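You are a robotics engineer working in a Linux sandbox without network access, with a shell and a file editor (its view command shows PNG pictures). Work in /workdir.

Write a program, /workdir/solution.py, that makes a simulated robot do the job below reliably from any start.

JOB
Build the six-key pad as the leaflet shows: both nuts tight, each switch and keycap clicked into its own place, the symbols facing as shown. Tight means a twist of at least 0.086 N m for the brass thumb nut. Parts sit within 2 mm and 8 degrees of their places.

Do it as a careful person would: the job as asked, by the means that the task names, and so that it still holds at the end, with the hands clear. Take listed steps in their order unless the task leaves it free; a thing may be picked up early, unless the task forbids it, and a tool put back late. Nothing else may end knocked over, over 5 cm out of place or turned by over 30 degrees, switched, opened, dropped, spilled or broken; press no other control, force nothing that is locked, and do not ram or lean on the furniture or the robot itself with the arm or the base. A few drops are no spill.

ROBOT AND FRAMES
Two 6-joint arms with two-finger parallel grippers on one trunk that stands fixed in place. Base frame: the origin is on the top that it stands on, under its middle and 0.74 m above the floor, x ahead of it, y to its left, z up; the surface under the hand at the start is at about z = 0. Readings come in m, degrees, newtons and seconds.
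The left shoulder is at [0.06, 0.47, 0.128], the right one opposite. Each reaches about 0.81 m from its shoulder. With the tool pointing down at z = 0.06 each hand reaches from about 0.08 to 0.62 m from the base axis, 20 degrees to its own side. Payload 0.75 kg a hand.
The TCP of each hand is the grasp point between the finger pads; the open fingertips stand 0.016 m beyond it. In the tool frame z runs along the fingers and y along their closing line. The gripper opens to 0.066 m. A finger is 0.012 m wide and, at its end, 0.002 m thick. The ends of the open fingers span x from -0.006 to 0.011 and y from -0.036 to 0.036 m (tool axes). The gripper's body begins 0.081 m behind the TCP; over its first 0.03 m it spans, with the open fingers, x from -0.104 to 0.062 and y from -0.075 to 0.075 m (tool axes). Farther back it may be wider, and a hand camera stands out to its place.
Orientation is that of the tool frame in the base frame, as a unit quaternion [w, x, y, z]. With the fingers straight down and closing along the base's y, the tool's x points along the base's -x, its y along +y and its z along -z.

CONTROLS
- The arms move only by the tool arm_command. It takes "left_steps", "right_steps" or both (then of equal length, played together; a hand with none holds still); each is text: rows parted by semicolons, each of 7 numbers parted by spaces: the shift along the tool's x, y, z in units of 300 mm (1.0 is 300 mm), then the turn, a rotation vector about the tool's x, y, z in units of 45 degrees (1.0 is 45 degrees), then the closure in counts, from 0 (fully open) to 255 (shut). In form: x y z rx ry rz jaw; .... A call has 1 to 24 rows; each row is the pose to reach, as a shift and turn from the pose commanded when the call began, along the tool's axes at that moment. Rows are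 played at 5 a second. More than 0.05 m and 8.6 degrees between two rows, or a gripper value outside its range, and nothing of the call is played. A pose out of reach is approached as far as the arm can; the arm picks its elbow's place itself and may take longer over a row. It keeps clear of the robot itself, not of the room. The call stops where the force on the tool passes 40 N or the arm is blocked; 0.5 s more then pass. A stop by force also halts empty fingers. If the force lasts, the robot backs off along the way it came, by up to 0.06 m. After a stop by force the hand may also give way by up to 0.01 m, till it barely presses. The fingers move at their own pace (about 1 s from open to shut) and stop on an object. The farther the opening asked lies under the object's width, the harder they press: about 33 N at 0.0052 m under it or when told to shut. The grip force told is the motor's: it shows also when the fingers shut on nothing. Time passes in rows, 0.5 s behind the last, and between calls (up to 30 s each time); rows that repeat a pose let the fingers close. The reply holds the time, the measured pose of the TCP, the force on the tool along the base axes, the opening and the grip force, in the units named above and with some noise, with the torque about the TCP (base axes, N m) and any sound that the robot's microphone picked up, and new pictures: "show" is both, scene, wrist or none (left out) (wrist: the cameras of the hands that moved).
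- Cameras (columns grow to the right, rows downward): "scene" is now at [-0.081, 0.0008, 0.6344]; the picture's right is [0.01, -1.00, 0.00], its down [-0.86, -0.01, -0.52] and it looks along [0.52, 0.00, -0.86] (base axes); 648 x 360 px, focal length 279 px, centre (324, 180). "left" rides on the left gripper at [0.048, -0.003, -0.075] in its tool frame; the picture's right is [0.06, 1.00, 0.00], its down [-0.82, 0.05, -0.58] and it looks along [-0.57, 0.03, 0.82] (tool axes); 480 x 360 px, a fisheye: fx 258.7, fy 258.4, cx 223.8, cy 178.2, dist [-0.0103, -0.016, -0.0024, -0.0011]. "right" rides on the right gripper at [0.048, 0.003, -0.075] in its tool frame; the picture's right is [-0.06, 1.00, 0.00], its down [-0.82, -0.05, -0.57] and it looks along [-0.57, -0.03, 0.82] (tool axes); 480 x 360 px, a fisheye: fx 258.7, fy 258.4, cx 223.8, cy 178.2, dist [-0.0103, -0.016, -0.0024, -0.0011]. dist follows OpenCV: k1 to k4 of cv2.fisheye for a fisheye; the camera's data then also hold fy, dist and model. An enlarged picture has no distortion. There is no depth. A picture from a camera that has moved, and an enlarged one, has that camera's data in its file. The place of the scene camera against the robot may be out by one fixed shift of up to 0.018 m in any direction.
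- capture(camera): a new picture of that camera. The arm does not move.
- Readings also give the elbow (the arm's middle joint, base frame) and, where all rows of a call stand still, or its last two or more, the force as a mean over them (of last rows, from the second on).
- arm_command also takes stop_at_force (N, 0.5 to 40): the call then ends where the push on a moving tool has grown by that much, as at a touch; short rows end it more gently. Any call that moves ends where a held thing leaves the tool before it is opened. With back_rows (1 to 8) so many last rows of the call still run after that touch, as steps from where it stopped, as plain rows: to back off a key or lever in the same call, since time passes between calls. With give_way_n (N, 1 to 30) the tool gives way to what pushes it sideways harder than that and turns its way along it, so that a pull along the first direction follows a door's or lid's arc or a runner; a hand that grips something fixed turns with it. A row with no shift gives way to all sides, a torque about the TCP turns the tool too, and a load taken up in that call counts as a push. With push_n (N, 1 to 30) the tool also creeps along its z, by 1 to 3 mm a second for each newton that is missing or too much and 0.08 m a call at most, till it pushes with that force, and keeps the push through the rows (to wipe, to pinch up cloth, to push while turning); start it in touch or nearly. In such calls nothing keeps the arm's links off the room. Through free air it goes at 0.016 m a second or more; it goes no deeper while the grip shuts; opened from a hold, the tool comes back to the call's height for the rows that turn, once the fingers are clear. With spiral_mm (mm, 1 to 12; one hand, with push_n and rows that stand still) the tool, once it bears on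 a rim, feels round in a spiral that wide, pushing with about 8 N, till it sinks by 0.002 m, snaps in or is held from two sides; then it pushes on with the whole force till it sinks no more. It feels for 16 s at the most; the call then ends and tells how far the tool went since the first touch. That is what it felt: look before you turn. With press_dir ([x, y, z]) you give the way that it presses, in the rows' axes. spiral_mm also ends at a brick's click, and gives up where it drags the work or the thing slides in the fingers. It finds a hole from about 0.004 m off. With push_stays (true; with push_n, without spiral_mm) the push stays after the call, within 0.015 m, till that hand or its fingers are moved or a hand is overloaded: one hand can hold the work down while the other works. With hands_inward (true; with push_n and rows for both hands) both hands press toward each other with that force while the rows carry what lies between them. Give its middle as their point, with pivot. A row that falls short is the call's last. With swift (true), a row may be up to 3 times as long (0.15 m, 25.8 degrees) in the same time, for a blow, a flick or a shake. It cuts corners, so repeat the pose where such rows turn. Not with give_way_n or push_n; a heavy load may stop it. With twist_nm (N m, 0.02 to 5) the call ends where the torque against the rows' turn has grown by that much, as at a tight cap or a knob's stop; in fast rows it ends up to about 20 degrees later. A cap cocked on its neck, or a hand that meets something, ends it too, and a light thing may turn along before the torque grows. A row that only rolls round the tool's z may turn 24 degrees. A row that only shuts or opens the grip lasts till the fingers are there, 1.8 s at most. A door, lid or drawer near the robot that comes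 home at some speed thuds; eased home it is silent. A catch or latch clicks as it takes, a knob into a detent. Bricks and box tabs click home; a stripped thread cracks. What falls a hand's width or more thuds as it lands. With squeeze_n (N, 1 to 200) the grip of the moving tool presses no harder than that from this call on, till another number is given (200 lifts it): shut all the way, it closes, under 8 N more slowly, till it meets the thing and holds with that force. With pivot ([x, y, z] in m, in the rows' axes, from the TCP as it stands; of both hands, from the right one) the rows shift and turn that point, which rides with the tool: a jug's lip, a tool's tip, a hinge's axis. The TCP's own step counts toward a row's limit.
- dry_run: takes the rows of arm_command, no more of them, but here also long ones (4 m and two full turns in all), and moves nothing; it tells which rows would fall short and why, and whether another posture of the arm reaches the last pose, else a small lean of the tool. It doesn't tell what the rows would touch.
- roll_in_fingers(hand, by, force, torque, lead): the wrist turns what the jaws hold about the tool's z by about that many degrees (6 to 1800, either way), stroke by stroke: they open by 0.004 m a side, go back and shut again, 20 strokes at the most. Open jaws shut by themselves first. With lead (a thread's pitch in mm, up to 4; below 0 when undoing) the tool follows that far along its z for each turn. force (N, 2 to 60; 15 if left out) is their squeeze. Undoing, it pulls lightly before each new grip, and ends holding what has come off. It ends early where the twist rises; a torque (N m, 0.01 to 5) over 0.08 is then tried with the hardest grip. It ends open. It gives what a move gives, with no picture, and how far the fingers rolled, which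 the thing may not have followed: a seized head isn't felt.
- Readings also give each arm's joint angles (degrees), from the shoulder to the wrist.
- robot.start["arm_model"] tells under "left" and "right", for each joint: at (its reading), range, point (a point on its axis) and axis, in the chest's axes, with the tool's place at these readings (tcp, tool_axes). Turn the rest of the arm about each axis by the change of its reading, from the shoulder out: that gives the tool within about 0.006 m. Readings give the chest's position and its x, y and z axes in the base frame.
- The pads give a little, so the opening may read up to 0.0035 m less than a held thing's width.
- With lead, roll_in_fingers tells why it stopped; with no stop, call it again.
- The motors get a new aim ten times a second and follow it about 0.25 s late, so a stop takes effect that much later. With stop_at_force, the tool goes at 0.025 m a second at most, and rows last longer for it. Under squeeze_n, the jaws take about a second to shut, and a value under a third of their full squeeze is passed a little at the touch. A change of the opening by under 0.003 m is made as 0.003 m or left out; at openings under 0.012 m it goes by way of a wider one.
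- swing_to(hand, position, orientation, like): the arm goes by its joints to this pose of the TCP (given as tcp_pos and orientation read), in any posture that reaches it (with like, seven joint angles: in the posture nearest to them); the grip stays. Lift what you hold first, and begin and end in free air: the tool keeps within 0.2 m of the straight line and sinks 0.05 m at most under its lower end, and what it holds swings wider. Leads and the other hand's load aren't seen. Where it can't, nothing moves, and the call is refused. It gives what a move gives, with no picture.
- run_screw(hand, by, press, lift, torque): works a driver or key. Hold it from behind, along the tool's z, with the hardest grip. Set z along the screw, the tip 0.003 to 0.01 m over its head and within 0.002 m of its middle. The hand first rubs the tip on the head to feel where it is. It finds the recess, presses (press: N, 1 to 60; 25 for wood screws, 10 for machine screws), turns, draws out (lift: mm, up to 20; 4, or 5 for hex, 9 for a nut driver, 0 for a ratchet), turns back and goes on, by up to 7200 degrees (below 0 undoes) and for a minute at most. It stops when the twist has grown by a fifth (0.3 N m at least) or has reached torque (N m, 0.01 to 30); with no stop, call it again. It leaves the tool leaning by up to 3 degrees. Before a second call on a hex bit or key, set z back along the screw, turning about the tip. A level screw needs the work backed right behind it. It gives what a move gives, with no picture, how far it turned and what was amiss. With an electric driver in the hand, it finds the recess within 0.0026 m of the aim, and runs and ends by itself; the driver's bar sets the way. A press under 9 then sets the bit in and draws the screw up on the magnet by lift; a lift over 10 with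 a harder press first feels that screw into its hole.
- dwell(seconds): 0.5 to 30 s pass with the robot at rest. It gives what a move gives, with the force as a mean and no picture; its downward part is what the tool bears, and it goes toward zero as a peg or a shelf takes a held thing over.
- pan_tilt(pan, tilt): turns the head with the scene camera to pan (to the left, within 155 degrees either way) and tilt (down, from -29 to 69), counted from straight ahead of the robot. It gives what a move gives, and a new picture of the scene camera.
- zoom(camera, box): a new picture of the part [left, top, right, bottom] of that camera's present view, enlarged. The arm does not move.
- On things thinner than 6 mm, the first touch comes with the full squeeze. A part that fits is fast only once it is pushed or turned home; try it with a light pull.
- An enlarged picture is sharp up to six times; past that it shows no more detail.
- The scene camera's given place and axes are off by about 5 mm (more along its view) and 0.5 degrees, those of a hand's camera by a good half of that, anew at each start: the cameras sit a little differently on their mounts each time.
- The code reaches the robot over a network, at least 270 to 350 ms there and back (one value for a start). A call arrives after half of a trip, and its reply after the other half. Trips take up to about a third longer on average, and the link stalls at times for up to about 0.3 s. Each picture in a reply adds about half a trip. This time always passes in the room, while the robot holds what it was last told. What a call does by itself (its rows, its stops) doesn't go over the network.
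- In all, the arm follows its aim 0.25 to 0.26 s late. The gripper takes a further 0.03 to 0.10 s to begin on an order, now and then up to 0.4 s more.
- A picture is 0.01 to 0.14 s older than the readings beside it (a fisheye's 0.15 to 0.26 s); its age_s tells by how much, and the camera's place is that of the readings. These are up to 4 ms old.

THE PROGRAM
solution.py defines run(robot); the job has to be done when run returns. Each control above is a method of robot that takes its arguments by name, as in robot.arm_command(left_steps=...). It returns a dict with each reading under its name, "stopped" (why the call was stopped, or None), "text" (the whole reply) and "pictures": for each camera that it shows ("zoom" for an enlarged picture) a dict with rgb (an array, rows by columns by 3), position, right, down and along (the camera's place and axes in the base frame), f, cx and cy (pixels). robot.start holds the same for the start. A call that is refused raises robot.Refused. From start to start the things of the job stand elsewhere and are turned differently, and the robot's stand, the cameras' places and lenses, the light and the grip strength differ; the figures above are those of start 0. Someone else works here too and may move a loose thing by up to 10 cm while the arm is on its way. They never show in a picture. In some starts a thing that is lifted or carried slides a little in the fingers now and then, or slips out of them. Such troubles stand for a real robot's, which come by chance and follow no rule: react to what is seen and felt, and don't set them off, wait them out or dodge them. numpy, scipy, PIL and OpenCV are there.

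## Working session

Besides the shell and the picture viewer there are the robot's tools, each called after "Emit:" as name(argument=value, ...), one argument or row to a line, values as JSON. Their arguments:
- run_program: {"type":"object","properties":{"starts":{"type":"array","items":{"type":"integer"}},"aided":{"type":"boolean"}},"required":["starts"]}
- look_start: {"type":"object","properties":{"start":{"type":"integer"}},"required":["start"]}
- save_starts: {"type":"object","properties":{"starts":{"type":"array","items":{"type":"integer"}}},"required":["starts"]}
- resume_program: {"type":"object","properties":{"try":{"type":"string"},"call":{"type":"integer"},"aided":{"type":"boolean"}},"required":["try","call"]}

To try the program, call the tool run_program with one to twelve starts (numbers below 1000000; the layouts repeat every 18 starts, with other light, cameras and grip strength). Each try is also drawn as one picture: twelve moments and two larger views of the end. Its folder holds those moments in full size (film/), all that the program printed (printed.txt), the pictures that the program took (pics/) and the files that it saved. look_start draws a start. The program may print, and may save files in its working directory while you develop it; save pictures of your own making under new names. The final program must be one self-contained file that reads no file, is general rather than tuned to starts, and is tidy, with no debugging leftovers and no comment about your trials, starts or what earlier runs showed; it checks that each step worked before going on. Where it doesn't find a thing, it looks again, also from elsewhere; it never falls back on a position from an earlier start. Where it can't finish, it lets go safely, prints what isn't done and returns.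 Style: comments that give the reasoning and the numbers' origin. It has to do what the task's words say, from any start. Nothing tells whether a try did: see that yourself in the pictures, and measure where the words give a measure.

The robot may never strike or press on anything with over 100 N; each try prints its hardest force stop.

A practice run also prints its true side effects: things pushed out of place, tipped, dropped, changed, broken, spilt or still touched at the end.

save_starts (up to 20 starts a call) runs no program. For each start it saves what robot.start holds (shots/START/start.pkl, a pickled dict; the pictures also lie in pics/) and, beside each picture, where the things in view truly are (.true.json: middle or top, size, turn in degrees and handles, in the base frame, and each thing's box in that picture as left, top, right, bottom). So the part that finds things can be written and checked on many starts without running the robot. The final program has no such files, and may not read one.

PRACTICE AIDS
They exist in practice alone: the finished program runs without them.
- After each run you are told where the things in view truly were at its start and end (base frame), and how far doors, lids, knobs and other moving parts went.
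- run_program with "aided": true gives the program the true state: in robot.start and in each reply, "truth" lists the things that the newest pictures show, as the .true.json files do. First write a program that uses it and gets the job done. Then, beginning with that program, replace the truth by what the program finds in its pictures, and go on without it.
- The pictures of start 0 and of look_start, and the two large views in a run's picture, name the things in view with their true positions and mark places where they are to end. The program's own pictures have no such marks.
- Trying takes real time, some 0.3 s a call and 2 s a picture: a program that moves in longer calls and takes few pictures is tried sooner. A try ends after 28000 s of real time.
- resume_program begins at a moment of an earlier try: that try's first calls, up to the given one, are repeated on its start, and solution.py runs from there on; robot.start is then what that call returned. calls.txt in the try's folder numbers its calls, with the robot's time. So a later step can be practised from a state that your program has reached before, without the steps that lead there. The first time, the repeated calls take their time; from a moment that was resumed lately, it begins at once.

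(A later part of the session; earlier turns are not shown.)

View /tmp/m0.png

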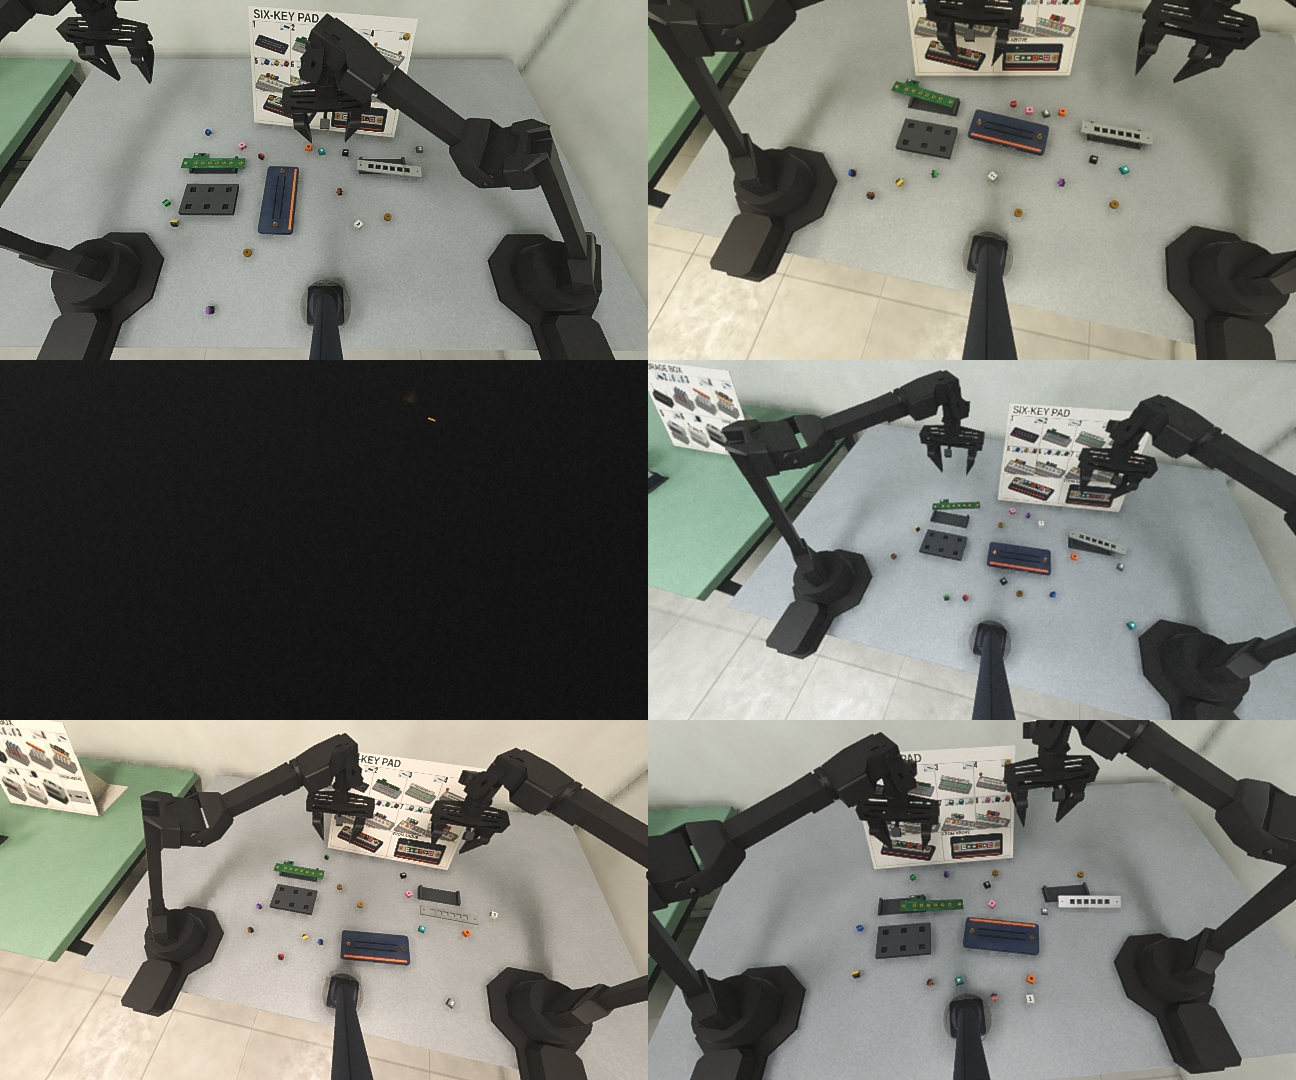

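View /tmp/m1.png

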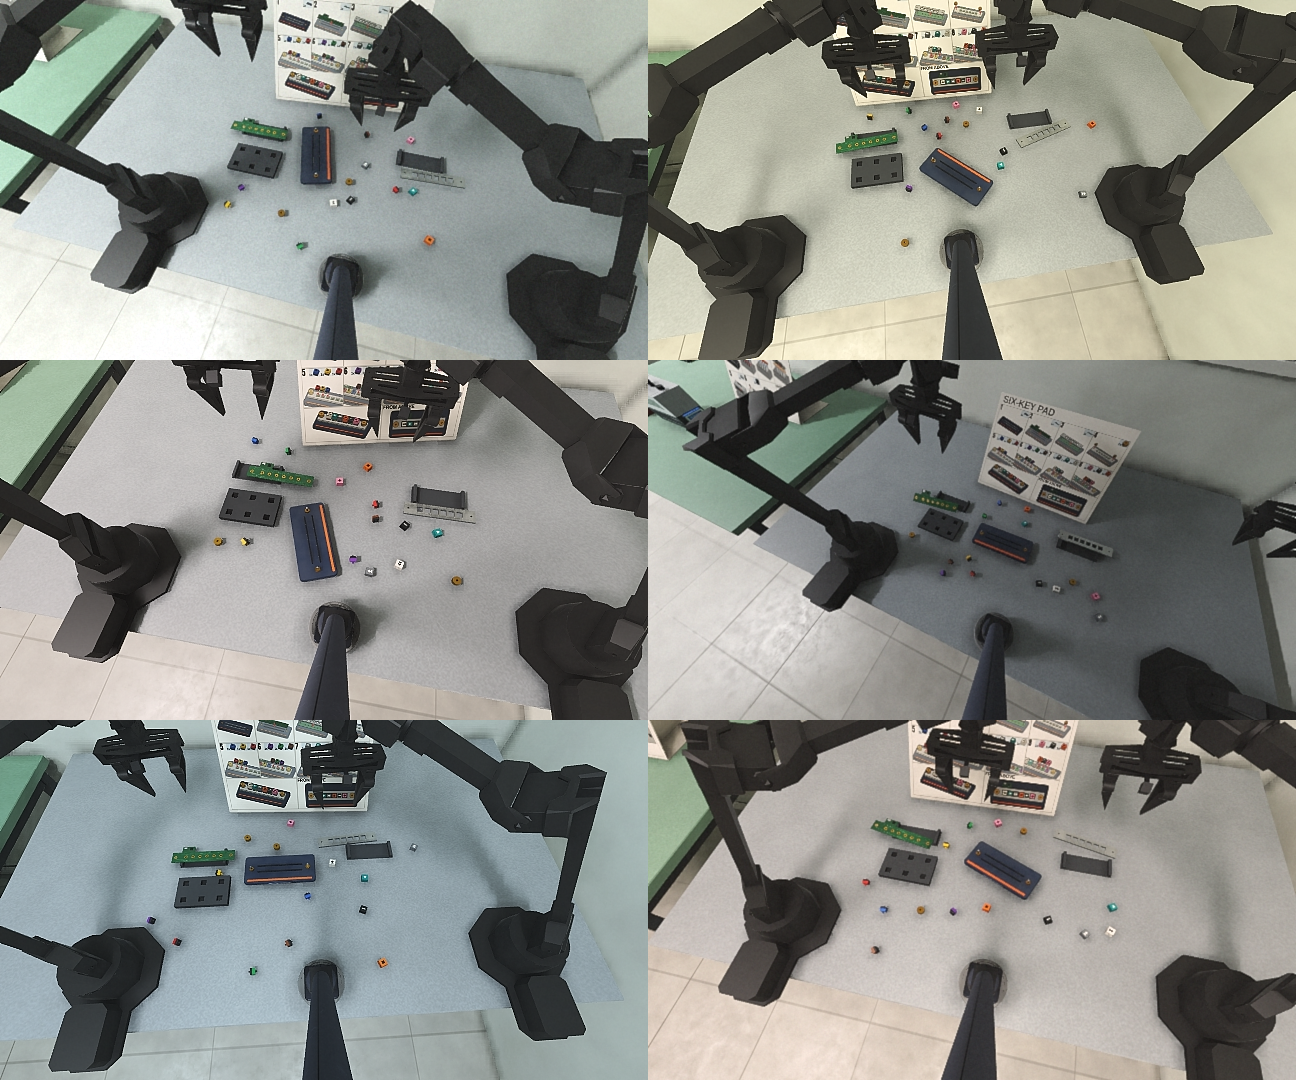

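View /tmp/m2.png

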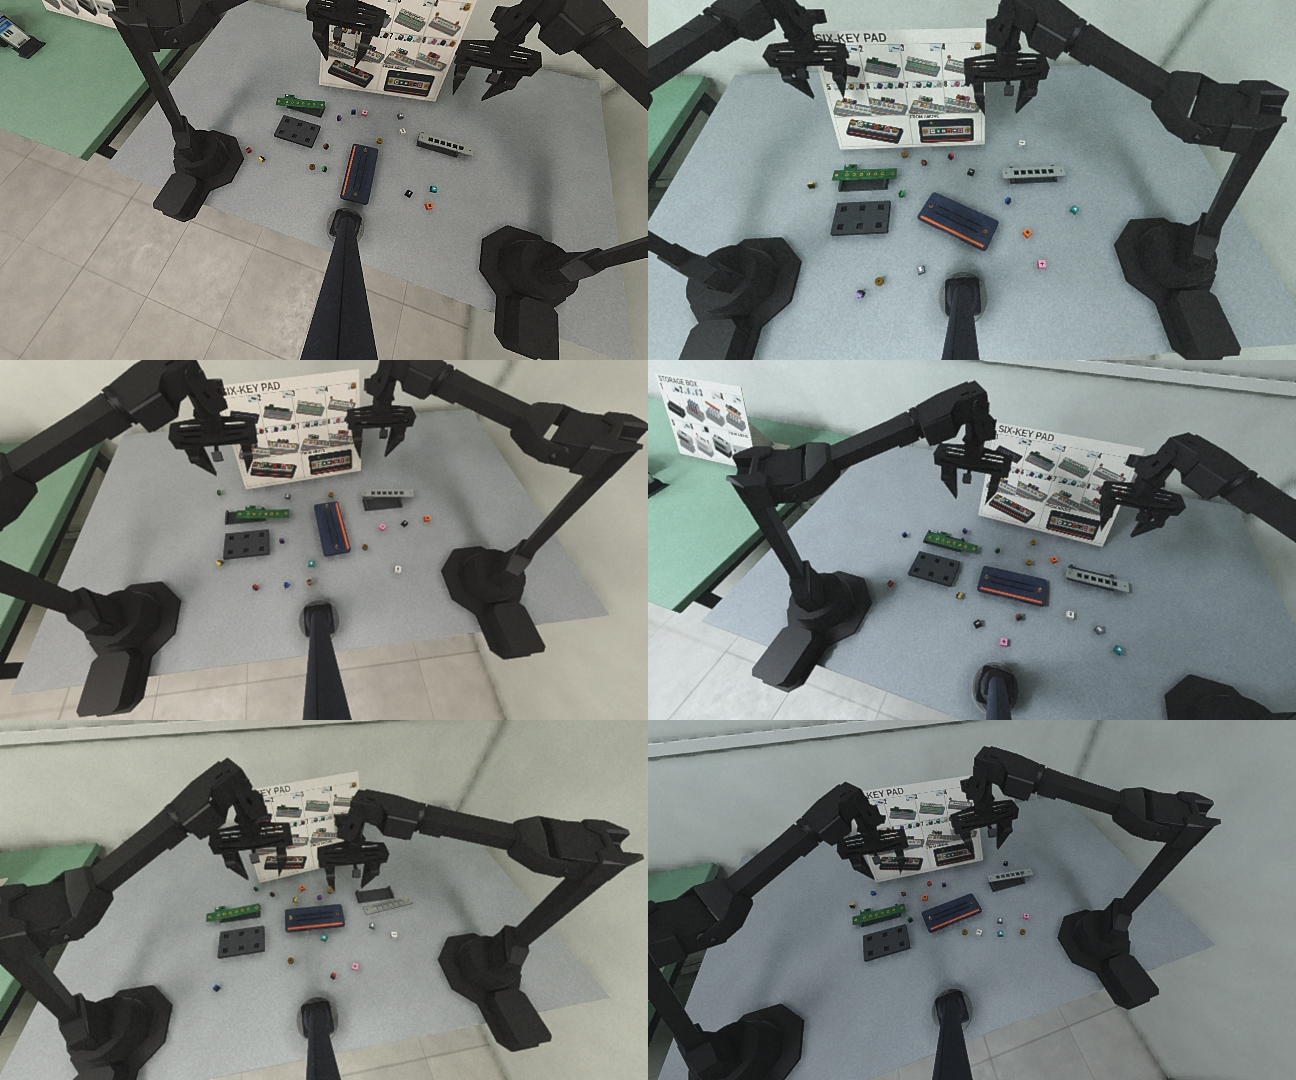

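```bash
cd /workdir; python3 -c "
import pickle,json,numpy as np
np.set_printoptions(precision=3,suppress=True,linewidth=200)
for s in range(18):
    d=pickle.load(open(f'shots/{s}/start.pkl','rb'))
    p=d['pictures']['scene']
    print(s,p['position'],p['along'],p['f'],d['head pan, tilt'],'L',d['left_tcp_pos'],'R',d['right_tcp_pos'], d['arm_model']['left']['point'][1], d['arm_model']['right']['point'][1], d['chest position'])
for s in range(18):
    th={}
    for c in ['scene','left','right']:
        for t in json.load(open(f'shots/{s}/pics/000_{c}.true.json'))['things']:
            th[(t['name'],tuple(t['centre']))]=t
    print(s,len(th))
    print('   ','; '.join(f\"{t['name'].replace('key switch','sw').replace('keycap','cap').replace('keypad ','').replace('brass thumb ','')} {t['centre'][0]:.2f},{t['centre'][1]:.2f},{t['centre'][2]:.3f} y{t['yaw']:.0f} t{t['tilt']}\" for t in th.values()))
"; python3 -c "
import cv2,scipy,numpy,PIL;print(cv2.__version__,scipy.__version__,numpy.__version__,PIL.__version__)"; python3 -c "import matplotlib" ; python3 -c "import torch"; python3 -c "import sklearn"; which gcc g++ cc
```

```text
0 [-0.081  0.001  0.634] [ 0.516  0.005 -0.857] 279.1 [0.5, 58.9] L [0.4167, 0.405, 0.2566] R [0.2889, 0.0019, 0.2124] [0.06, 0.47, 0.0] [0.06, -0.47, 0.0] [0.0001, -0.0001, 0.1281]
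1 [-0.096  0.015  0.623] [ 0.369  0.084 -0.926] 287.6 [12.8, 67.8] L [0.3376, 0.1016, 0.2131] R [0.3474, -0.2315, 0.2344] [0.06, 0.47, 0.0] [0.06, -0.47, 0.0] [-0.0, -0.0, 0.128]
2 [-0.086 -0.003  0.63 ] [ 0.469 -0.018 -0.883] 221.7 [-2.2, 62.0] L [0.3327, 0.1156, 0.2362] R [0.3163, -0.1557, 0.2139] [0.06, 0.47, 0.0] [0.06, -0.47, 0.0] [-0.0, 0.0002, 0.1279]
3 [-0.082  0.018  0.636] [ 0.516  0.117 -0.848] 231.4 [12.8, 58.0] L [0.3765, 0.1799, 0.2128] R [0.3709, -0.1905, 0.2135] [0.06, 0.47, 0.0] [0.06, -0.47, 0.0] [0.0002, -0.0, 0.128]
4 [-0.085  0.015  0.632] [ 0.476  0.095 -0.874] 231.3 [11.3, 60.9] L [0.3439, 0.075, 0.2128] R [0.3674, -0.1975, 0.214] [0.06, 0.47, 0.0] [0.06, -0.47, 0.0] [0.0, 0.0, 0.1279]
5 [-0.08  -0.006  0.635] [ 0.523 -0.042 -0.851] 269.4 [-4.6, 58.3] L [0.3372, 0.1022, 0.2132] R [0.3121, -0.1659, 0.2851] [0.06, 0.47, 0.0] [0.06, -0.47, 0.0] [-0.0001, -0.0001, 0.1281]
6 [-0.088  0.017  0.63 ] [ 0.45   0.108 -0.886] 261.0 [13.5, 62.4] L [0.3095, 0.2816, 0.3121] R [0.2885, -0.0108, 0.2127] [0.06, 0.47, 0.0] [0.06, -0.47, 0.0] [-0.0, 0.0001, 0.128]
7 [-0.092 -0.011  0.626] [ 0.405 -0.066 -0.912] 257.4 [-9.3, 65.8] L [0.3315, 0.1191, 0.2136] R [0.3182, -0.1527, 0.2143] [0.06, 0.47, 0.0] [0.06, -0.47, 0.0] [0.0002, 0.0001, 0.1279]
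8 [-0.091  0.012  0.626] [ 0.417  0.072 -0.906] 297.8 [9.8, 65.0] L [0.2874, 0.2065, 0.2819] R [0.3474, -0.0611, 0.2131] [0.06, 0.47, 0.0] [0.06, -0.47, 0.0] [0.0001, 0.0002, 0.1279]
9 [-0.09   0.032  0.633] [ 0.452  0.205 -0.868] 221.1 [24.4, 60.2] L [0.2888, 0.3034, 0.3025] R [0.3954, -0.4693, 0.2034] [0.06, 0.47, 0.0] [0.06, -0.47, 0.0] [-0.0, 0.0001, 0.1279]
10 [-0.091 -0.004  0.626] [ 0.416 -0.026 -0.909] 266.7 [-3.6, 65.3] L [0.4057, 0.3117, 0.2135] R [0.3479, -0.0563, 0.2117] [0.06, 0.47, 0.0] [0.06, -0.47, 0.0] [0.0001, 0.0, 0.1282]
11 [-0.092  0.015  0.626] [ 0.413  0.087 -0.906] 282.9 [11.9, 65.0] L [0.3379, 0.0997, 0.2123] R [0.3649, -0.2019, 0.2132] [0.06, 0.47, 0.0] [0.06, -0.47, 0.0] [0.0003, 0.0, 0.1282]
12 [-0.1    0.021  0.622] [ 0.342  0.12  -0.932] 217.9 [19.4, 68.8] L [0.3274, 0.1311, 0.2585] R [0.3761, -0.1805, 0.2136] [0.06, 0.47, 0.0] [0.06, -0.47, 0.0] [-0.0, -0.0001, 0.1281]
13 [-0.082 -0.005  0.633] [ 0.506 -0.031 -0.862] 271.9 [-3.5, 59.6] L [0.4256, 0.2881, 0.2143] R [0.339, -0.0981, 0.237] [0.06, 0.47, 0.0] [0.06, -0.47, 0.0] [0.0002, 0.0001, 0.1279]
14 [-0.088 -0.009  0.629] [ 0.449 -0.055 -0.892] 224.9 [-7.0, 63.1] L [0.3124, 0.1647, 0.2575] R [0.3753, -0.1814, 0.2141] [0.06, 0.47, 0.0] [0.06, -0.47, 0.0] [0.0001, 0.0003, 0.128]
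15 [-0.077  0.025  0.642] [ 0.571  0.172 -0.803] 245.6 [16.8, 53.4] L [0.3195, 0.1498, 0.2701] R [0.3721, -0.1881, 0.2132] [0.06, 0.47, 0.0] [0.06, -0.47, 0.0] [-0.0, 0.0001, 0.128]
16 [-0.076 -0.014  0.64 ] [ 0.569 -0.096 -0.817] 227.7 [-9.6, 54.8] L [0.2785, 0.0745, 0.2731] R [0.2625, -0.1206, 0.213] [0.06, 0.47, 0.0] [0.06, -0.47, 0.0] [-0.0001, -0.0001, 0.1281]
17 [-0.08  -0.026  0.64 ] [ 0.544 -0.176 -0.821] 219.1 [-17.9, 55.1] L [0.3445, 0.0715, 0.2116] R [0.3021, -0.1824, 0.2535] [0.06, 0.47, 0.0] [0.06, -0.47, 0.0] [0.0, -0.0001, 0.128]
0 16
    base 0.26,0.12,0.016 y-2 t0; circuit board 0.37,0.30,0.016 y-90 t0; switch plate 0.34,-0.17,0.017 y-98 t0; nut 0.20,-0.15,0.006 y-167 t0; nut 0.12,0.18,0.006 y-179 t0; red sw 0.39,0.18,0.008 y-36 t101; yellow sw 0.19,0.36,0.008 y-5 t101; blue sw 0.47,0.35,0.008 y-100 t101; brown sw 0.28,-0.04,0.008 y92 t101; green sw 0.24,0.40,0.008 y-135 t101; purple sw -0.01,0.24,0.008 y104 t101; white cap 0.19,-0.08,0.006 y136 t0; teal cap 0.41,0.01,0.006 y-164 t0; grey cap 0.41,-0.27,0.006 y2 t0; orange cap 0.42,0.05,0.006 y-13 t0; black cap 0.40,-0.06,0.006 y-96 t0
1 16
    base 0.31,0.00,0.016 y-94 t0; circuit board 0.38,0.23,0.016 y-97 t0; switch plate 0.36,-0.26,0.017 y-90 t0; nut 0.11,-0.05,0.006 y-175 t0; nut 0.17,-0.26,0.006 y85 t0; red sw 0.40,0.00,0.008 y-158 t101; yellow sw 0.13,0.23,0.008 y-118 t101; blue sw 0.13,0.34,0.008 y106 t101; brown sw 0.08,0.28,0.008 y-15 t101; green sw 0.16,0.15,0.008 y-76 t101; purple sw 0.20,-0.14,0.008 y96 t101; white cap 0.19,0.02,0.006 y-123 t0; teal cap 0.27,-0.28,0.006 y120 t0; grey cap 0.39,-0.08,0.006 y-154 t0; orange cap 0.40,-0.12,0.006 y174 t0; black cap 0.28,-0.21,0.006 y-99 t0
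2 16
    base 0.25,0.01,0.016 y89 t0; circuit board 0.37,0.26,0.015 y-87 t7; switch plate 0.29,-0.20,0.003 y-70 t0; nut 0.11,-0.06,0.006 y51 t0; nut 0.44,0.18,0.006 y-150 t0; red sw 0.29,0.15,0.008 y81 t101; yellow sw 0.39,0.11,0.008 y-95 t101; blue sw 0.15,-0.03,0.008 y13 t101; brown sw 0.41,0.04,0.008 y-81 t101; green sw 0.44,0.27,0.008 y-149 t101; purple sw 0.18,0.15,0.008 y174 t101; white cap 0.07,-0.10,0.006 y-162 t0; teal cap 0.34,0.00,0.006 y-73 t0; grey cap 0.14,-0.31,0.006 y-126 t0; orange cap 0.16,0.11,0.006 y69 t0; black cap 0.41,-0.29,0.006 y6 t0
3 16
    base 0.26,-0.04,0.016 y-87 t0; circuit board 0.43,0.20,0.004 y-74 t3; switch plate 0.37,-0.27,0.017 y-99 t0; nut 0.37,0.03,0.006 y-26 t0; nut 0.15,-0.06,0.006 y-70 t0; red sw 0.10,0.09,0.008 y-51 t101; yellow sw 0.29,0.30,0.008 y61 t101; blue sw 0.17,-0.15,0.008 y-128 t101; brown sw 0.18,0.33,0.008 y-108 t101; green sw 0.09,0.14,0.008 y26 t101; purple sw 0.43,-0.05,0.008 y106 t101; white cap 0.40,-0.10,0.006 y12 t0; teal cap 0.13,-0.35,0.006 y-56 t0; grey cap 0.30,-0.34,0.006 y158 t0; orange cap 0.30,-0.21,0.006 y-108 t0; black cap 0.17,-0.01,0.006 y133 t0
4 16
    base 0.14,-0.07,0.016 y-84 t0; circuit board 0.37,0.20,0.016 y-90 t0; switch plate 0.29,-0.28,0.003 y-91 t0; nut 0.27,-0.01,0.006 y-109 t0; nut 0.33,0.06,0.006 y-45 t0; red sw 0.07,0.18,0.008 y-17 t101; yellow sw 0.14,0.13,0.008 y-140 t101; blue sw 0.13,0.08,0.008 y107 t101; brown sw 0.12,0.29,0.008 y137 t101; green sw 0.44,0.13,0.008 y-42 t101; purple sw 0.20,0.29,0.008 y146 t101; white cap 0.32,-0.41,0.006 y166 t0; teal cap 0.23,-0.20,0.006 y166 t0; grey cap 0.04,-0.27,0.006 y150 t0; orange cap 0.24,-0.33,0.006 y-53 t0; black cap 0.41,-0.14,0.006 y118 t0
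5 16
    base 0.19,-0.10,0.016 y78 t0; circuit board 0.30,0.07,0.014 y-88 t8; switch plate 0.27,-0.36,0.010 y-95 t29; nut 0.36,-0.36,0.006 y-49 t0; nut 0.39,-0.11,0.006 y65 t0; red sw 0.04,-0.06,0.008 y-175 t101; yellow sw 0.12,0.25,0.008 y11 t101; blue sw 0.25,0.26,0.008 y-157 t101; brown sw 0.09,0.08,0.008 y-118 t101; green sw 0.40,0.13,0.008 y-128 t101; purple sw 0.40,0.03,0.008 y-90 t101; white cap 0.03,-0.14,0.006 y-179 t0; teal cap 0.09,0.01,0.006 y-73 t0; grey cap 0.25,-0.23,0.006 y-100 t0; orange cap 0.08,-0.16,0.006 y-31 t0; black cap 0.35,-0.09,0.006 y-163 t0
6 16
    base 0.31,0.13,0.016 y14 t0; circuit board 0.36,0.32,0.016 y-90 t0; switch plate 0.32,-0.19,0.003 y-87 t0; nut 0.25,0.03,0.006 y-158 t0; nut 0.12,0.17,0.006 y-67 t0; red sw 0.25,-0.10,0.008 y130 t101; yellow sw 0.11,0.32,0.008 y-101 t101; blue sw 0.45,0.16,0.008 y37 t101; brown sw 0.41,0.00,0.008 y-58 t101; green sw 0.05,0.11,0.008 y-139 t101; purple sw 0.16,0.30,0.008 y-128 t101; white cap 0.18,0.05,0.006 y-162 t0; teal cap 0.26,-0.14,0.006 y-127 t0; grey cap 0.31,-0.01,0.006 y-22 t0; orange cap 0.14,-0.19,0.006 y65 t0; black cap 0.20,0.01,0.006 y-29 t0
7 16
    base 0.20,-0.01,0.016 y47 t0; circuit board 0.35,0.22,0.016 y-85 t0; switch plate 0.30,-0.29,0.003 y-73 t0; nut 0.37,-0.06,0.006 y-33 t0; nut 0.05,0.13,0.006 y-114 t0; red sw 0.34,0.02,0.008 y-83 t101; yellow sw 0.43,0.21,0.008 y-20 t101; blue sw 0.37,0.06,0.008 y-143 t101; brown sw 0.39,-0.01,0.008 y-86 t101; green sw 0.44,0.10,0.008 y99 t101; purple sw 0.19,0.11,0.008 y-32 t101; white cap 0.41,-0.11,0.006 y-14 t0; teal cap 0.22,-0.14,0.006 y93 t0; grey cap 0.10,-0.33,0.006 y-95 t0; orange cap 0.31,-0.43,0.006 y-66 t0; black cap 0.26,-0.16,0.006 y17 t0
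8 16
    base 0.19,0.08,0.016 y20 t0; circuit board 0.36,0.19,0.016 y-92 t0; switch plate 0.32,-0.21,0.003 y-90 t0; nut 0.15,0.29,0.006 y-166 t0; nut 0.15,-0.24,0.006 y-153 t0; red sw 0.31,-0.06,0.008 y111 t101; yellow sw 0.16,0.23,0.008 y141 t101; blue sw 0.46,0.29,0.008 y165 t101; brown sw 0.27,-0.06,0.008 y21 t101; green sw 0.44,0.19,0.008 y109 t101; purple sw 0.16,-0.02,0.008 y-170 t101; white cap 0.16,-0.12,0.006 y-19 t0; teal cap 0.26,-0.20,0.006 y-64 t0; grey cap 0.14,-0.06,0.006 y83 t0; orange cap 0.42,-0.02,0.006 y54 t0; black cap 0.27,-0.13,0.006 y-125 t0
9 16
    base 0.27,0.07,0.016 y-90 t0; circuit board 0.33,0.36,0.016 y-84 t34; switch plate 0.38,-0.17,0.017 y-90 t0; nut 0.17,0.36,0.006 y-132 t0; nut 0.23,-0.16,0.006 y49 t0; red sw 0.13,0.12,0.008 y160 t101; yellow sw 0.17,0.15,0.008 y61 t101; brown sw 0.14,0.20,0.008 y156 t101; green sw 0.35,0.17,0.008 y172 t101; purple sw 0.10,0.20,0.008 y115 t101; white cap 0.19,-0.12,0.006 y93 t0; teal cap 0.38,0.03,0.006 y149 t0; grey cap 0.16,-0.25,0.006 y140 t0; orange cap 0.44,0.04,0.006 y-175 t0; black cap 0.19,-0.07,0.006 y109 t0; pink cap 0.22,-0.23,0.006 y41 t0
10 16
    base 0.31,0.10,0.016 y-90 t0; circuit board 0.37,0.30,0.016 y-90 t0; switch plate 0.40,-0.10,0.003 y-85 t0; nut 0.38,0.11,0.006 y49 t0; nut 0.42,0.19,0.006 y-56 t0; red sw 0.12,0.34,0.008 y75 t101; yellow sw 0.30,0.26,0.008 y-94 t101; blue sw 0.22,0.02,0.008 y-158 t101; brown sw 0.10,0.07,0.008 y113 t101; green sw 0.04,0.15,0.008 y-86 t101; purple sw 0.18,0.41,0.008 y82 t101; white cap 0.32,-0.05,0.006 y170 t0; teal cap 0.27,-0.13,0.006 y174 t0; grey cap 0.36,-0.28,0.006 y-32 t0; orange cap 0.04,-0.14,0.006 y21 t0; black cap 0.18,-0.12,0.006 y-114 t0
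11 16
    base 0.29,0.01,0.016 y-113 t0; circuit board 0.35,0.29,0.014 y-97 t6; switch plate 0.43,-0.20,0.003 y-102 t0; nut 0.43,-0.03,0.006 y93 t0; nut 0.14,0.18,0.006 y35 t0; red sw 0.18,0.34,0.008 y-174 t101; yellow sw 0.34,0.17,0.008 y180 t101; blue sw 0.12,0.27,0.008 y-176 t101; brown sw 0.03,0.25,0.008 y135 t101; green sw 0.42,0.12,0.008 y-100 t101; purple sw 0.15,0.10,0.008 y-33 t101; white cap 0.18,-0.27,0.006 y67 t0; teal cap 0.25,-0.27,0.006 y32 t0; grey cap 0.17,-0.21,0.006 y-41 t0; orange cap 0.18,0.03,0.006 y-13 t0; black cap 0.18,-0.12,0.006 y119 t0
12 16
    base 0.18,0.01,0.016 y-175 t0; circuit board 0.37,0.28,0.016 y-76 t0; switch plate 0.36,-0.22,0.017 y-89 t0; nut 0.31,-0.02,0.006 y119 t0; nut 0.15,0.15,0.006 y54 t0; red sw 0.13,0.36,0.008 y-118 t101; yellow sw 0.12,0.31,0.008 y156 t101; blue sw 0.39,0.09,0.008 y24 t101; brown sw 0.23,0.14,0.008 y80 t101; green sw 0.15,0.11,0.008 y96 t101; purple sw 0.35,0.13,0.008 y-68 t101; white cap 0.37,-0.09,0.006 y38 t0; teal cap 0.20,-0.22,0.006 y-85 t0; grey cap 0.43,-0.07,0.006 y117 t0; orange cap 0.14,-0.21,0.006 y-60 t0; black cap 0.16,-0.15,0.006 y-17 t0
13 16
    base 0.18,0.01,0.016 y-120 t0; circuit board 0.34,0.25,0.016 y-91 t0; switch plate 0.31,-0.20,0.017 y-90 t0; nut 0.39,0.15,0.006 y-130 t0; nut 0.05,0.18,0.006 y-178 t0; red sw 0.38,0.02,0.008 y-49 t101; yellow sw 0.30,0.39,0.008 y6 t101; blue sw 0.23,-0.13,0.008 y50 t101; brown sw 0.36,0.10,0.008 y150 t101; green sw 0.26,0.15,0.008 y-101 t101; purple sw 0.02,0.22,0.008 y154 t101; white cap 0.42,-0.19,0.006 y74 t0; teal cap 0.20,-0.29,0.006 y46 t0; grey cap 0.07,0.09,0.006 y-164 t0; orange cap 0.14,-0.16,0.006 y-54 t0; black cap 0.32,-0.04,0.006 y67 t0
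14 16
    base 0.28,-0.07,0.016 y4 t0; circuit board 0.36,0.14,0.016 y-95 t0; switch plate 0.39,-0.28,0.013 y-102 t7; nut 0.41,-0.09,0.006 y136 t0; nut 0.20,-0.16,0.006 y96 t0; red sw 0.11,0.17,0.008 y-47 t101; yellow sw 0.20,0.27,0.008 y149 t101; blue sw 0.11,0.08,0.008 y-88 t101; green sw 0.47,0.30,0.008 y-88 t101; purple sw 0.25,0.09,0.008 y-7 t101; white cap 0.12,-0.24,0.006 y161 t0; teal cap 0.17,0.01,0.006 y81 t0; grey cap 0.42,0.06,0.006 y-16 t0; orange cap 0.28,-0.38,0.006 y79 t0; black cap 0.27,-0.31,0.006 y-56 t0; pink cap 0.26,-0.23,0.006 y-49 t0
15 16
    base 0.27,0.01,0.016 y-88 t0; circuit board 0.36,0.23,0.016 y-91 t0; switch plate 0.35,-0.22,0.017 y-89 t0; nut 0.43,-0.03,0.006 y0 t0; nut 0.35,-0.02,0.006 y155 t0; red sw 0.17,0.35,0.008 y-101 t101; yellow sw 0.19,0.15,0.008 y-99 t101; blue sw 0.34,0.39,0.008 y75 t101; brown sw 0.18,-0.02,0.008 y49 t101; green sw 0.37,0.08,0.008 y54 t101; purple sw 0.42,0.20,0.008 y-38 t101; white cap 0.23,-0.15,0.006 y2 t0; teal cap 0.17,-0.27,0.006 y-116 t0; grey cap 0.21,-0.23,0.006 y-130 t0; orange cap 0.39,-0.10,0.006 y-50 t0; black cap 0.13,0.07,0.006 y134 t0
16 16
    base 0.30,-0.03,0.016 y-93 t0; circuit board 0.37,0.23,0.016 y-85 t0; switch plate 0.31,-0.29,0.003 y-84 t0; nut 0.40,-0.10,0.006 y-26 t0; nut 0.17,0.05,0.006 y82 t0; red sw 0.10,-0.06,0.008 y-46 t101; yellow sw 0.38,0.02,0.008 y-125 t101; blue sw 0.12,0.26,0.008 y45 t101; brown sw 0.42,0.10,0.008 y-48 t101; green sw 0.45,0.15,0.008 y-54 t101; purple sw 0.38,-0.06,0.008 y-149 t101; white cap 0.20,-0.27,0.006 y-106 t0; teal cap 0.22,-0.05,0.006 y-124 t0; grey cap 0.24,-0.21,0.006 y-27 t0; orange cap 0.43,-0.01,0.006 y-72 t0; black cap 0.43,-0.11,0.006 y88 t0
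17 16
    base 0.29,-0.08,0.016 y-83 t0; circuit board 0.37,0.15,0.016 y-90 t0; switch plate 0.38,-0.33,0.017 y-96 t0; nut 0.21,-0.10,0.006 y59 t0; nut 0.15,-0.27,0.006 y170 t0; yellow sw 0.43,0.24,0.008 y-19 t101; blue sw 0.46,0.17,0.008 y165 t101; brown sw 0.42,0.07,0.008 y169 t101; green sw 0.31,0.06,0.008 y35 t101; purple sw 0.42,-0.08,0.008 y-10 t101; white cap 0.19,-0.14,0.006 y54 t0; teal cap 0.17,-0.20,0.006 y-18 t0; grey cap 0.21,-0.22,0.006 y-28 t0; orange cap 0.38,-0.00,0.006 y67 t0; black cap 0.45,-0.34,0.006 y-39 t0; pink cap 0.20,-0.31,0.006 y57 t0
4.12.0 1.16.1 2.3.5 12.3.0Traceback (most recent call last):
  File "<string>", line 1, in <module>
    import matplotlib
ModuleNotFoundError: No module named 'matplotlib'
Traceback (most recent call last):
  File "<string>", line 1, in <module>
    import torch
ModuleNotFoundError: No module named 'torch'
Traceback (most recent call last):
  File "<string>", line 1, in <module>
    import sklearn
ModuleNotFoundError: No module named 'sklearn'
which: no gcc in (/usr/local/sbin:/usr/local/bin:/usr/sbin:/usr/bin:/sbin:/bin)
which: no g++ in (/usr/local/sbin:/usr/local/bin:/usr/sbin:/usr/bin:/sbin:/bin)
which: no cc in (/usr/local/sbin:/usr/local/bin:/usr/sbin:/usr/bin:/sbin:/bin)
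```

```bash
cd /workdir; cat > solution.py <<'EOF'
import numpy as np, os, sys, pickle
from scipy.spatial.transform import Rotation as Rot
from PIL import Image
def run(robot):
    print(os.getcwd(), os.listdir('.'), sys.version, os.cpu_count())
    print([a for a in dir(robot) if not a.startswith('_')])
    s=robot.start
    r=robot.swing_to(hand='right', position=[0.3,-0.45,0.25], orientation=[0,0,1,0])
    print(r['text'])
    r=robot.swing_to(hand='left', position=[0.3,0.5,0.25], orientation=[0,0,1,0])
    print(r['text'])
    r=robot.capture(camera='scene')
    print(r['text'])
    for i,b in enumerate([[240,0,440,140],[250,10,335,70],[335,10,420,70],[250,50,335,110],[335,50,420,110],[250,90,335,140],[320,90,420,140],[170,140,260,220],[250,150,330,240],[345,140,435,200]]):
        r=robot.zoom(camera='scene', box=b)
        p=r['pictures']['zoom']
        print(r['text'], {a:(b if a!='rgb' else b.shape) for a,b in p.items()})
EOF
```

```text
(no output)
```

Emit:
run_program(
  starts=[0],
  aided=true,
)

```text
start 0: the program ran to its end; ended at 9 s after 13 calls; force stops 0; side effects: none; picture: runs/002_start0/film.png
truly, at the start (base frame, m): keypad base middle [0.255, 0.117, 0.016], turned -2.0 degrees; keypad circuit board middle [0.367, 0.305, 0.016], turned -90.0 degrees; switch plate middle [0.341, -0.168, 0.017], turned -98.0 degrees; brass thumb nut middle [0.205, -0.152, 0.006], turned -167.0 degrees; brass thumb nut middle [0.115, 0.179, 0.006], turned -179.0 degrees; red key switch middle [0.386, 0.179, 0.008], turned -36.0 degrees; yellow key switch middle [0.187, 0.365, 0.008], turned -5.0 degrees; blue key switch middle [0.472, 0.347, 0.008], turned -100.0 degrees; brown key switch middle [0.275, -0.035, 0.008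], turned 92.0 degrees; green key switch middle [0.24, 0.401, 0.008], turned -135.0 degrees; purple key switch middle [-0.005, 0.238, 0.008], turned 104.0 degrees; white keycap middle [0.186, -0.079, 0.006], turned 136.0 degrees; teal keycap middle [0.405, 0.011, 0.006], turned -164.0 degrees; grey keycap middle [0.414, -0.266, 0.006], turned 2.0 degrees; orange keycap middle [0.419, 0.049, 0.006], turned -13.0 degrees; black keycap middle [0.402, -0.055, 0.006], turned -96.0 degrees
truly, at the end (base frame, m): keypad base middle [0.255, 0.117, 0.016], turned -2.0 degrees; keypad circuit board middle [0.367, 0.305, 0.016], turned -90.0 degrees; switch plate middle [0.341, -0.168, 0.017], turned -98.0 degrees; brass thumb nut middle [0.205, -0.152, 0.006], turned -167.0 degrees; brass thumb nut middle [0.115, 0.179, 0.006], turned -179.0 degrees; red key switch middle [0.386, 0.179, 0.008], turned -36.0 degrees; yellow key switch middle [0.187, 0.365, 0.008], turned -5.0 degrees; blue key switch middle [0.472, 0.347, 0.008], turned -100.0 degrees; brown key switch middle [0.275, -0.035, 0.008], turned 92.0 degrees; green key switch middle [0.24, 0.401, 0.008], turned -135.0 degrees; purple key switch middle [-0.005, 0.238, 0.008], turned 104.0 degrees; white keycap middle [0.186, -0.079, 0.006], turned 136.0 degrees; teal keycap middle [0.405, 0.011, 0.006], turned -164.0 degrees; grey keycap middle [0.414, -0.266, 0.006], turned 2.0 degrees; orange keycap middle [0.419, 0.049, 0.006], turned -13.0 degrees; black keycap middle [0.402, -0.055, 0.006], turned -96.0 degrees
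3.0, 'cy': 1020.0, 'age_s': 0.021, 'rgb': (360, 648, 3)}
6.00 times; it has an f, cx and cy of its own {'position': array([-0.081 ,  0.0008,  0.6344]), 'right': array([ 0.0094, -1.    ,  0.    ]), 'down': array([-0.8566, -0.008 , -0.5159]), 'along': array([ 0.5159,  0.0048, -0.8566]), 'f': 1674.5, 'cx': 3.0, 'cy': 1020.0, 'age_s': 0.042, 'rgb': (360, 648, 3)}
6.00 times; it has an f, cx and cy of its own {'position': array([-0.081 ,  0.0008,  0.6344]), 'right': array([ 0.0094, -1.    ,  0.    ]), 'down': array([-0.8566, -0.008 , -0.5159]), 'along': array([ 0.5159,  0.0048, -0.8566]), 'f': 1674.5, 'cx': 513.0, 'cy': 780.0, 'age_s': 0.053, 'rgb': (360, 648, 3)}
6.00 times; it has an f, cx and cy of its own {'position': array([-0.081 ,  0.0008,  0.6344]), 'right': array([ 0.0094, -1.    ,  0.    ]), 'down': array([-0.8566, -0.008 , -0.5159]), 'along': array([ 0.5159,  0.0048, -0.8566]), 'f': 1674.5, 'cx': 3.0, 'cy': 780.0, 'age_s': 0.041, 'rgb': (360, 648, 3)}
7.20 times; it has an f, cx and cy of its own {'position': array([-0.081 ,  0.0008,  0.6344]), 'right': array([ 0.0094, -1.    ,  0.    ]), 'down': array([-0.8566, -0.008 , -0.5159]), 'along': array([ 0.5159,  0.0048, -0.8566]), 'f': 2009.4, 'cx': 550.8, 'cy': 648.0, 'age_s': 0.028, 'rgb': (360, 648, 3)}
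6.48 times; it has an f, cx and cy of its own {'position': array([-0.081 ,  0.0008,  0.6344]), 'right': array([ 0.0094, -1.    ,  0.    ]), 'down': array([-0.8566, -0.008 , -0.5159]), 'along': array([ 0.5159,  0.0048, -0.8566]), 'f': 1808.5, 'cx': 25.9, 'cy': 601.2, 'age_s': 0.039, 'rgb': (360, 648, 3)}
4.50 times; it has an f, cx and cy of its own {'position': array([-0.081 ,  0.0008,  0.6344]), 'right': array([ 0.0094, -1.    ,  0.    ]), 'down': array([-0.8566, -0.008 , -0.5159]), 'along': array([ 0.5159,  0.0048, -0.8566]), 'f': 1255.9, 'cx': 814.5, 'cy': 180.0, 'age_s': 0.05, 'rgb': (360, 648, 3)}
4.00 times; it has an f, cx and cy of its own {'position': array([-0.081 ,  0.0008,  0.6344]), 'right': array([ 0.0094, -1.    ,  0.    ]), 'down': array([-0.8566, -0.008 , -0.5159]), 'along': array([ 0.5159,  0.0048, -0.8566]), 'f': 1116.4, 'cx': 460.0, 'cy': 120.0, 'age_s': 0.048, 'rgb': (360, 648, 3)}
6.00 times; it has an f, cx and cy of its own {'position': array([-0.081 ,  0.0008,  0.6344]), 'right': array([ 0.0094, -1.    ,  0.    ]), 'down': array([-0.8566, -0.008 , -0.5159]), 'along': array([ 0.5159,  0.0048, -0.8566]), 'f': 1674.5, 'cx': -72.0, 'cy': 240.0, 'age_s': 0.036, 'rgb': (360, 648, 3)}
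```

```bash
cd /workdir; ls -R runs; cat runs/002_start0/printed.txt | head -70; cat runs/002_start0/calls.txt
```

```text
runs:
002_start0

runs/002_start0:
calls.txt
film
film.png
pics
printed.txt
solution.py

runs/002_start0/film:
00_0s.png
01_0s.png
02_0s.png
03_4s.png
04_4s.png
05_4s.png
06_4s.png
07_4s.png
08_4s.png
09_9s.png
10_9s.png
11_9s.png

runs/002_start0/pics:
000_left.json
000_left.png
000_right.json
000_right.png
000_scene.json
000_scene.png
003_scene.json
003_scene.png
004_zoom.json
004_zoom.png
005_zoom.json
005_zoom.png
006_zoom.json
006_zoom.png
007_zoom.json
007_zoom.png
008_zoom.json
008_zoom.png
009_zoom.json
009_zoom.png
010_zoom.json
010_zoom.png
011_zoom.json
011_zoom.png
012_zoom.json
012_zoom.png
013_zoom.json
013_zoom.png
/workdir/runs/002_start0 ['.link', 'solution.py', 'printed.txt', 'pics'] 3.13.15 (main, Aug  5 2026, 12:25:43) [GCC 15.3.0] 2
['Refused', 'start']
time: 2.5
left_tcp_pos: [0.4167, 0.4051, 0.2566]
left_orientation: [-0.007, 0.001, 1.0, 0.003]
left_wrist_force: [-0.3, 0.4, 0.3]
left_wrist_torque: [-0.07, 0.01, 0.03]
left_finger_gap: 0.0661
left_gripper_force: 0.1
left_joint angles: [10.4, 1.4, 0.0, 82.9, -0.1, 96.5, 10.2]
left_elbow: [0.1259, 0.4581, 0.4259]
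right_tcp_pos: [0.301, -0.4487, 0.2461]
right_orientation: [-0.01, -0.002, 1.0, -0.001]
right_wrist_force: [3.5, 1.3, 2.4]
right_wrist_torque: [0.05, 0.12, 0.01]
right_finger_gap: 0.0661
right_gripper_force: 0.0
right_joint angles: [5.0, -21.3, 0.0, 108.1, 0.0, 94.4, 4.8]
right_elbow: [0.0069, -0.4749, 0.4291]
chest position: [0.0001, -0.0001, 0.1281]
chest axes: [[1.0, -0.0001, 0.0], [0.0001, 1.0, 0.0], [0.0, 0.0, 1.0]]
head pan, tilt: [0.5, 58.9]
time: 4.0
left_tcp_pos: [0.3014, 0.4991, 0.2465]
left_orientation: [-0.007, 0.001, 1.0, 0.001]
left_wrist_force: [3.9, 0.6, 2.2]
left_wrist_torque: [-0.01, 0.13, 0.0]
left_finger_gap: 0.0661
left_gripper_force: 0.0
left_joint angles: [-6.8, -21.3, 0.0, 108.0, -0.2, 94.1, -6.9]
left_elbow: [0.0068, 0.4639, 0.4289]
right_tcp_pos: [0.3007, -0.4488, 0.2458]
right_orientation: [-0.01, -0.002, 1.0, -0.001]
right_wrist_force: [4.1, 0.5, 1.6]
right_wrist_torque: [0.06, 0.12, -0.03]
right_finger_gap: 0.0661
right_gripper_force: 0.1
right_joint angles: [5.0, -21.3, 0.0, 108.2, 0.0, 94.3, 4.8]
right_elbow: [0.0059, -0.475, 0.4288]
chest position: [0.0001, -0.0001, 0.1281]
chest axes: [[1.0, 0.0, 0.0], [0.0, 1.0, 0.0], [0.0, 0.0, 1.0]]
head pan, tilt: [0.5, 58.9]
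taken
2.57 times; it has an f, cx and cy of its own {'position': array([-0.081 ,  0.0008,  0.6344]), 'right': array([ 0.0094, -1.    ,  0.    ]), 'down': array([-0.8566, -0.008 , -0.5159]), 'along': array([ 0.5159,  0.0048, -0.8566]), 'f': 717.7, 'cx': 282.9, 'cy': 462.9, 'age_s': 0.03, 'rgb': (360, 648, 3)}
6.00 times; it has an f, cx and cy of its own {'position': array([-0.081 ,  0.0008,  0.6344]), 'right': array([ 0.0094, -1.    ,  0.    ]), 'down': array([-0.8566, -0.008 , -0.5159]), 'along': array([ 0.5159,  0.0048, -0.8566]), 'f': 1674.5, 'cx': 513.0, 'cy': 1020.0, 'age_s': 0.021, 'rgb': (360, 648, 3)}
6.00 times; it has an f, cx and cy of its own {'position': array([-0.081 ,  0.0008,  0.6344]), 'right': array([ 0.0094, -1.    ,  0.    ]), 'down': array([-0.8566, -0.008 , -0.5159]), 'along': array([ 0.5159,  0.0048, -0.8566]), 'f': 1674.5, 'cx': 3.0, 'cy': 1020.0, 'age_s': 0.042, 'rgb': (360, 648, 3)}
6.00 times; it has an f, cx and cy of its own {'position': array([-0.081 ,  0.0008,  0.6344]), 'right': array([ 0.0094, -1.    ,  0.    ]), 'down': array([-0.8566, -0.008 , -0.5159]), 'along': array([ 0.5159,  0.0048, -0.8566]), 'f': 1674.5, 'cx': 513.0, 'cy': 780.0, 'age_s': 0.053, 'rgb': (360, 648, 3)}
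6.00 times; it has an f, cx and cy of its own {'position': array([-0.081 ,  0.0008,  0.6344]), 'right': array([ 0.0094, -1.    ,  0.    ]), 'down': array([-0.8566, -0.008 , -0.5159]), 'along': array([ 0.5159,  0.0048, -0.8566]), 'f': 1674.5, 'cx': 3.0, 'cy': 780.0, 'age_s': 0.041, 'rgb': (360, 648, 3)}
7.20 times; it has an f, cx and cy of its own {'position': array([-0.081 ,  0.0008,  0.6344]), 'right': array([ 0.0094, -1.    ,  0.    ]), 'down': array([-0.8566, -0.008 , -0.5159]), 'along': array([ 0.5159,  0.0048, -0.8566]), 'f': 2009.4, 'cx': 550.8, 'cy': 648.0, 'age_s': 0.028, 'rgb': (360, 648, 3)}
6.48 times; it has an f, cx and cy of its own {'position': array([-0.081 ,  0.0008,  0.6344]), 'right': array([ 0.0094, -1.    ,  0.    ]), 'down': array([-0.8566, -0.008 , -0.5159]), 'along': array([ 0.5159,  0.0048, -0.8566]), 'f': 1808.5, 'cx': 25.9, 'cy': 601.2, 'age_s': 0.039, 'rgb': (360, 648, 3)}
4.50 times; it has an f, cx and cy of its own {'position': array([-0.081 ,  0.0008,  0.6344]), 'right': array([ 0.0094, -1.    ,  0.    ]), 'down': array([-0.8566, -0.008 , -0.5159]), 'along': array([ 0.5159,  0.0048, -0.8566]), 'f': 1255.9, 'cx': 814.5, 'cy': 180.0, 'age_s': 0.05, 'rgb': (360, 648, 3)}
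4.00 times; it has an f, cx and cy of its own {'position': array([-0.081 ,  0.0008,  0.6344]), 'right': array([ 0.0094, -1.    ,  0.    ]), 'down': array([-0.8566, -0.008 , -0.5159]), 'along': array([ 0.5159,  0.0048, -0.8566]), 'f': 1116.4, 'cx': 460.0, 'cy': 120.0, 'age_s': 0.048, 'rgb': (360, 648, 3)}
6.00 times; it has an f, cx and cy of its own {'position': array([-0.081 ,  0.0008,  0.6344]), 'right': array([ 0.0094, -1.    ,  0.    ]), 'down': array([-0.8566, -0.008 , -0.5159]), 'along': array([ 0.5159,  0.0048, -0.8566]), 'f': 1674.5, 'cx': -72.0, 'cy': 240.0, 'age_s': 0.036, 'rgb': (360, 648, 3)}
1 2.5 s swing_to
2 4.0 s swing_to
3 4.3 s capture
4 4.8 s zoom
5 5.3 s zoom
6 5.8 s zoom
7 6.2 s zoom
8 6.7 s zoom
9 7.2 s zoom
10 7.7 s zoom
11 8.2 s zoom
12 8.7 s zoom
13 9.2 s zoom
```

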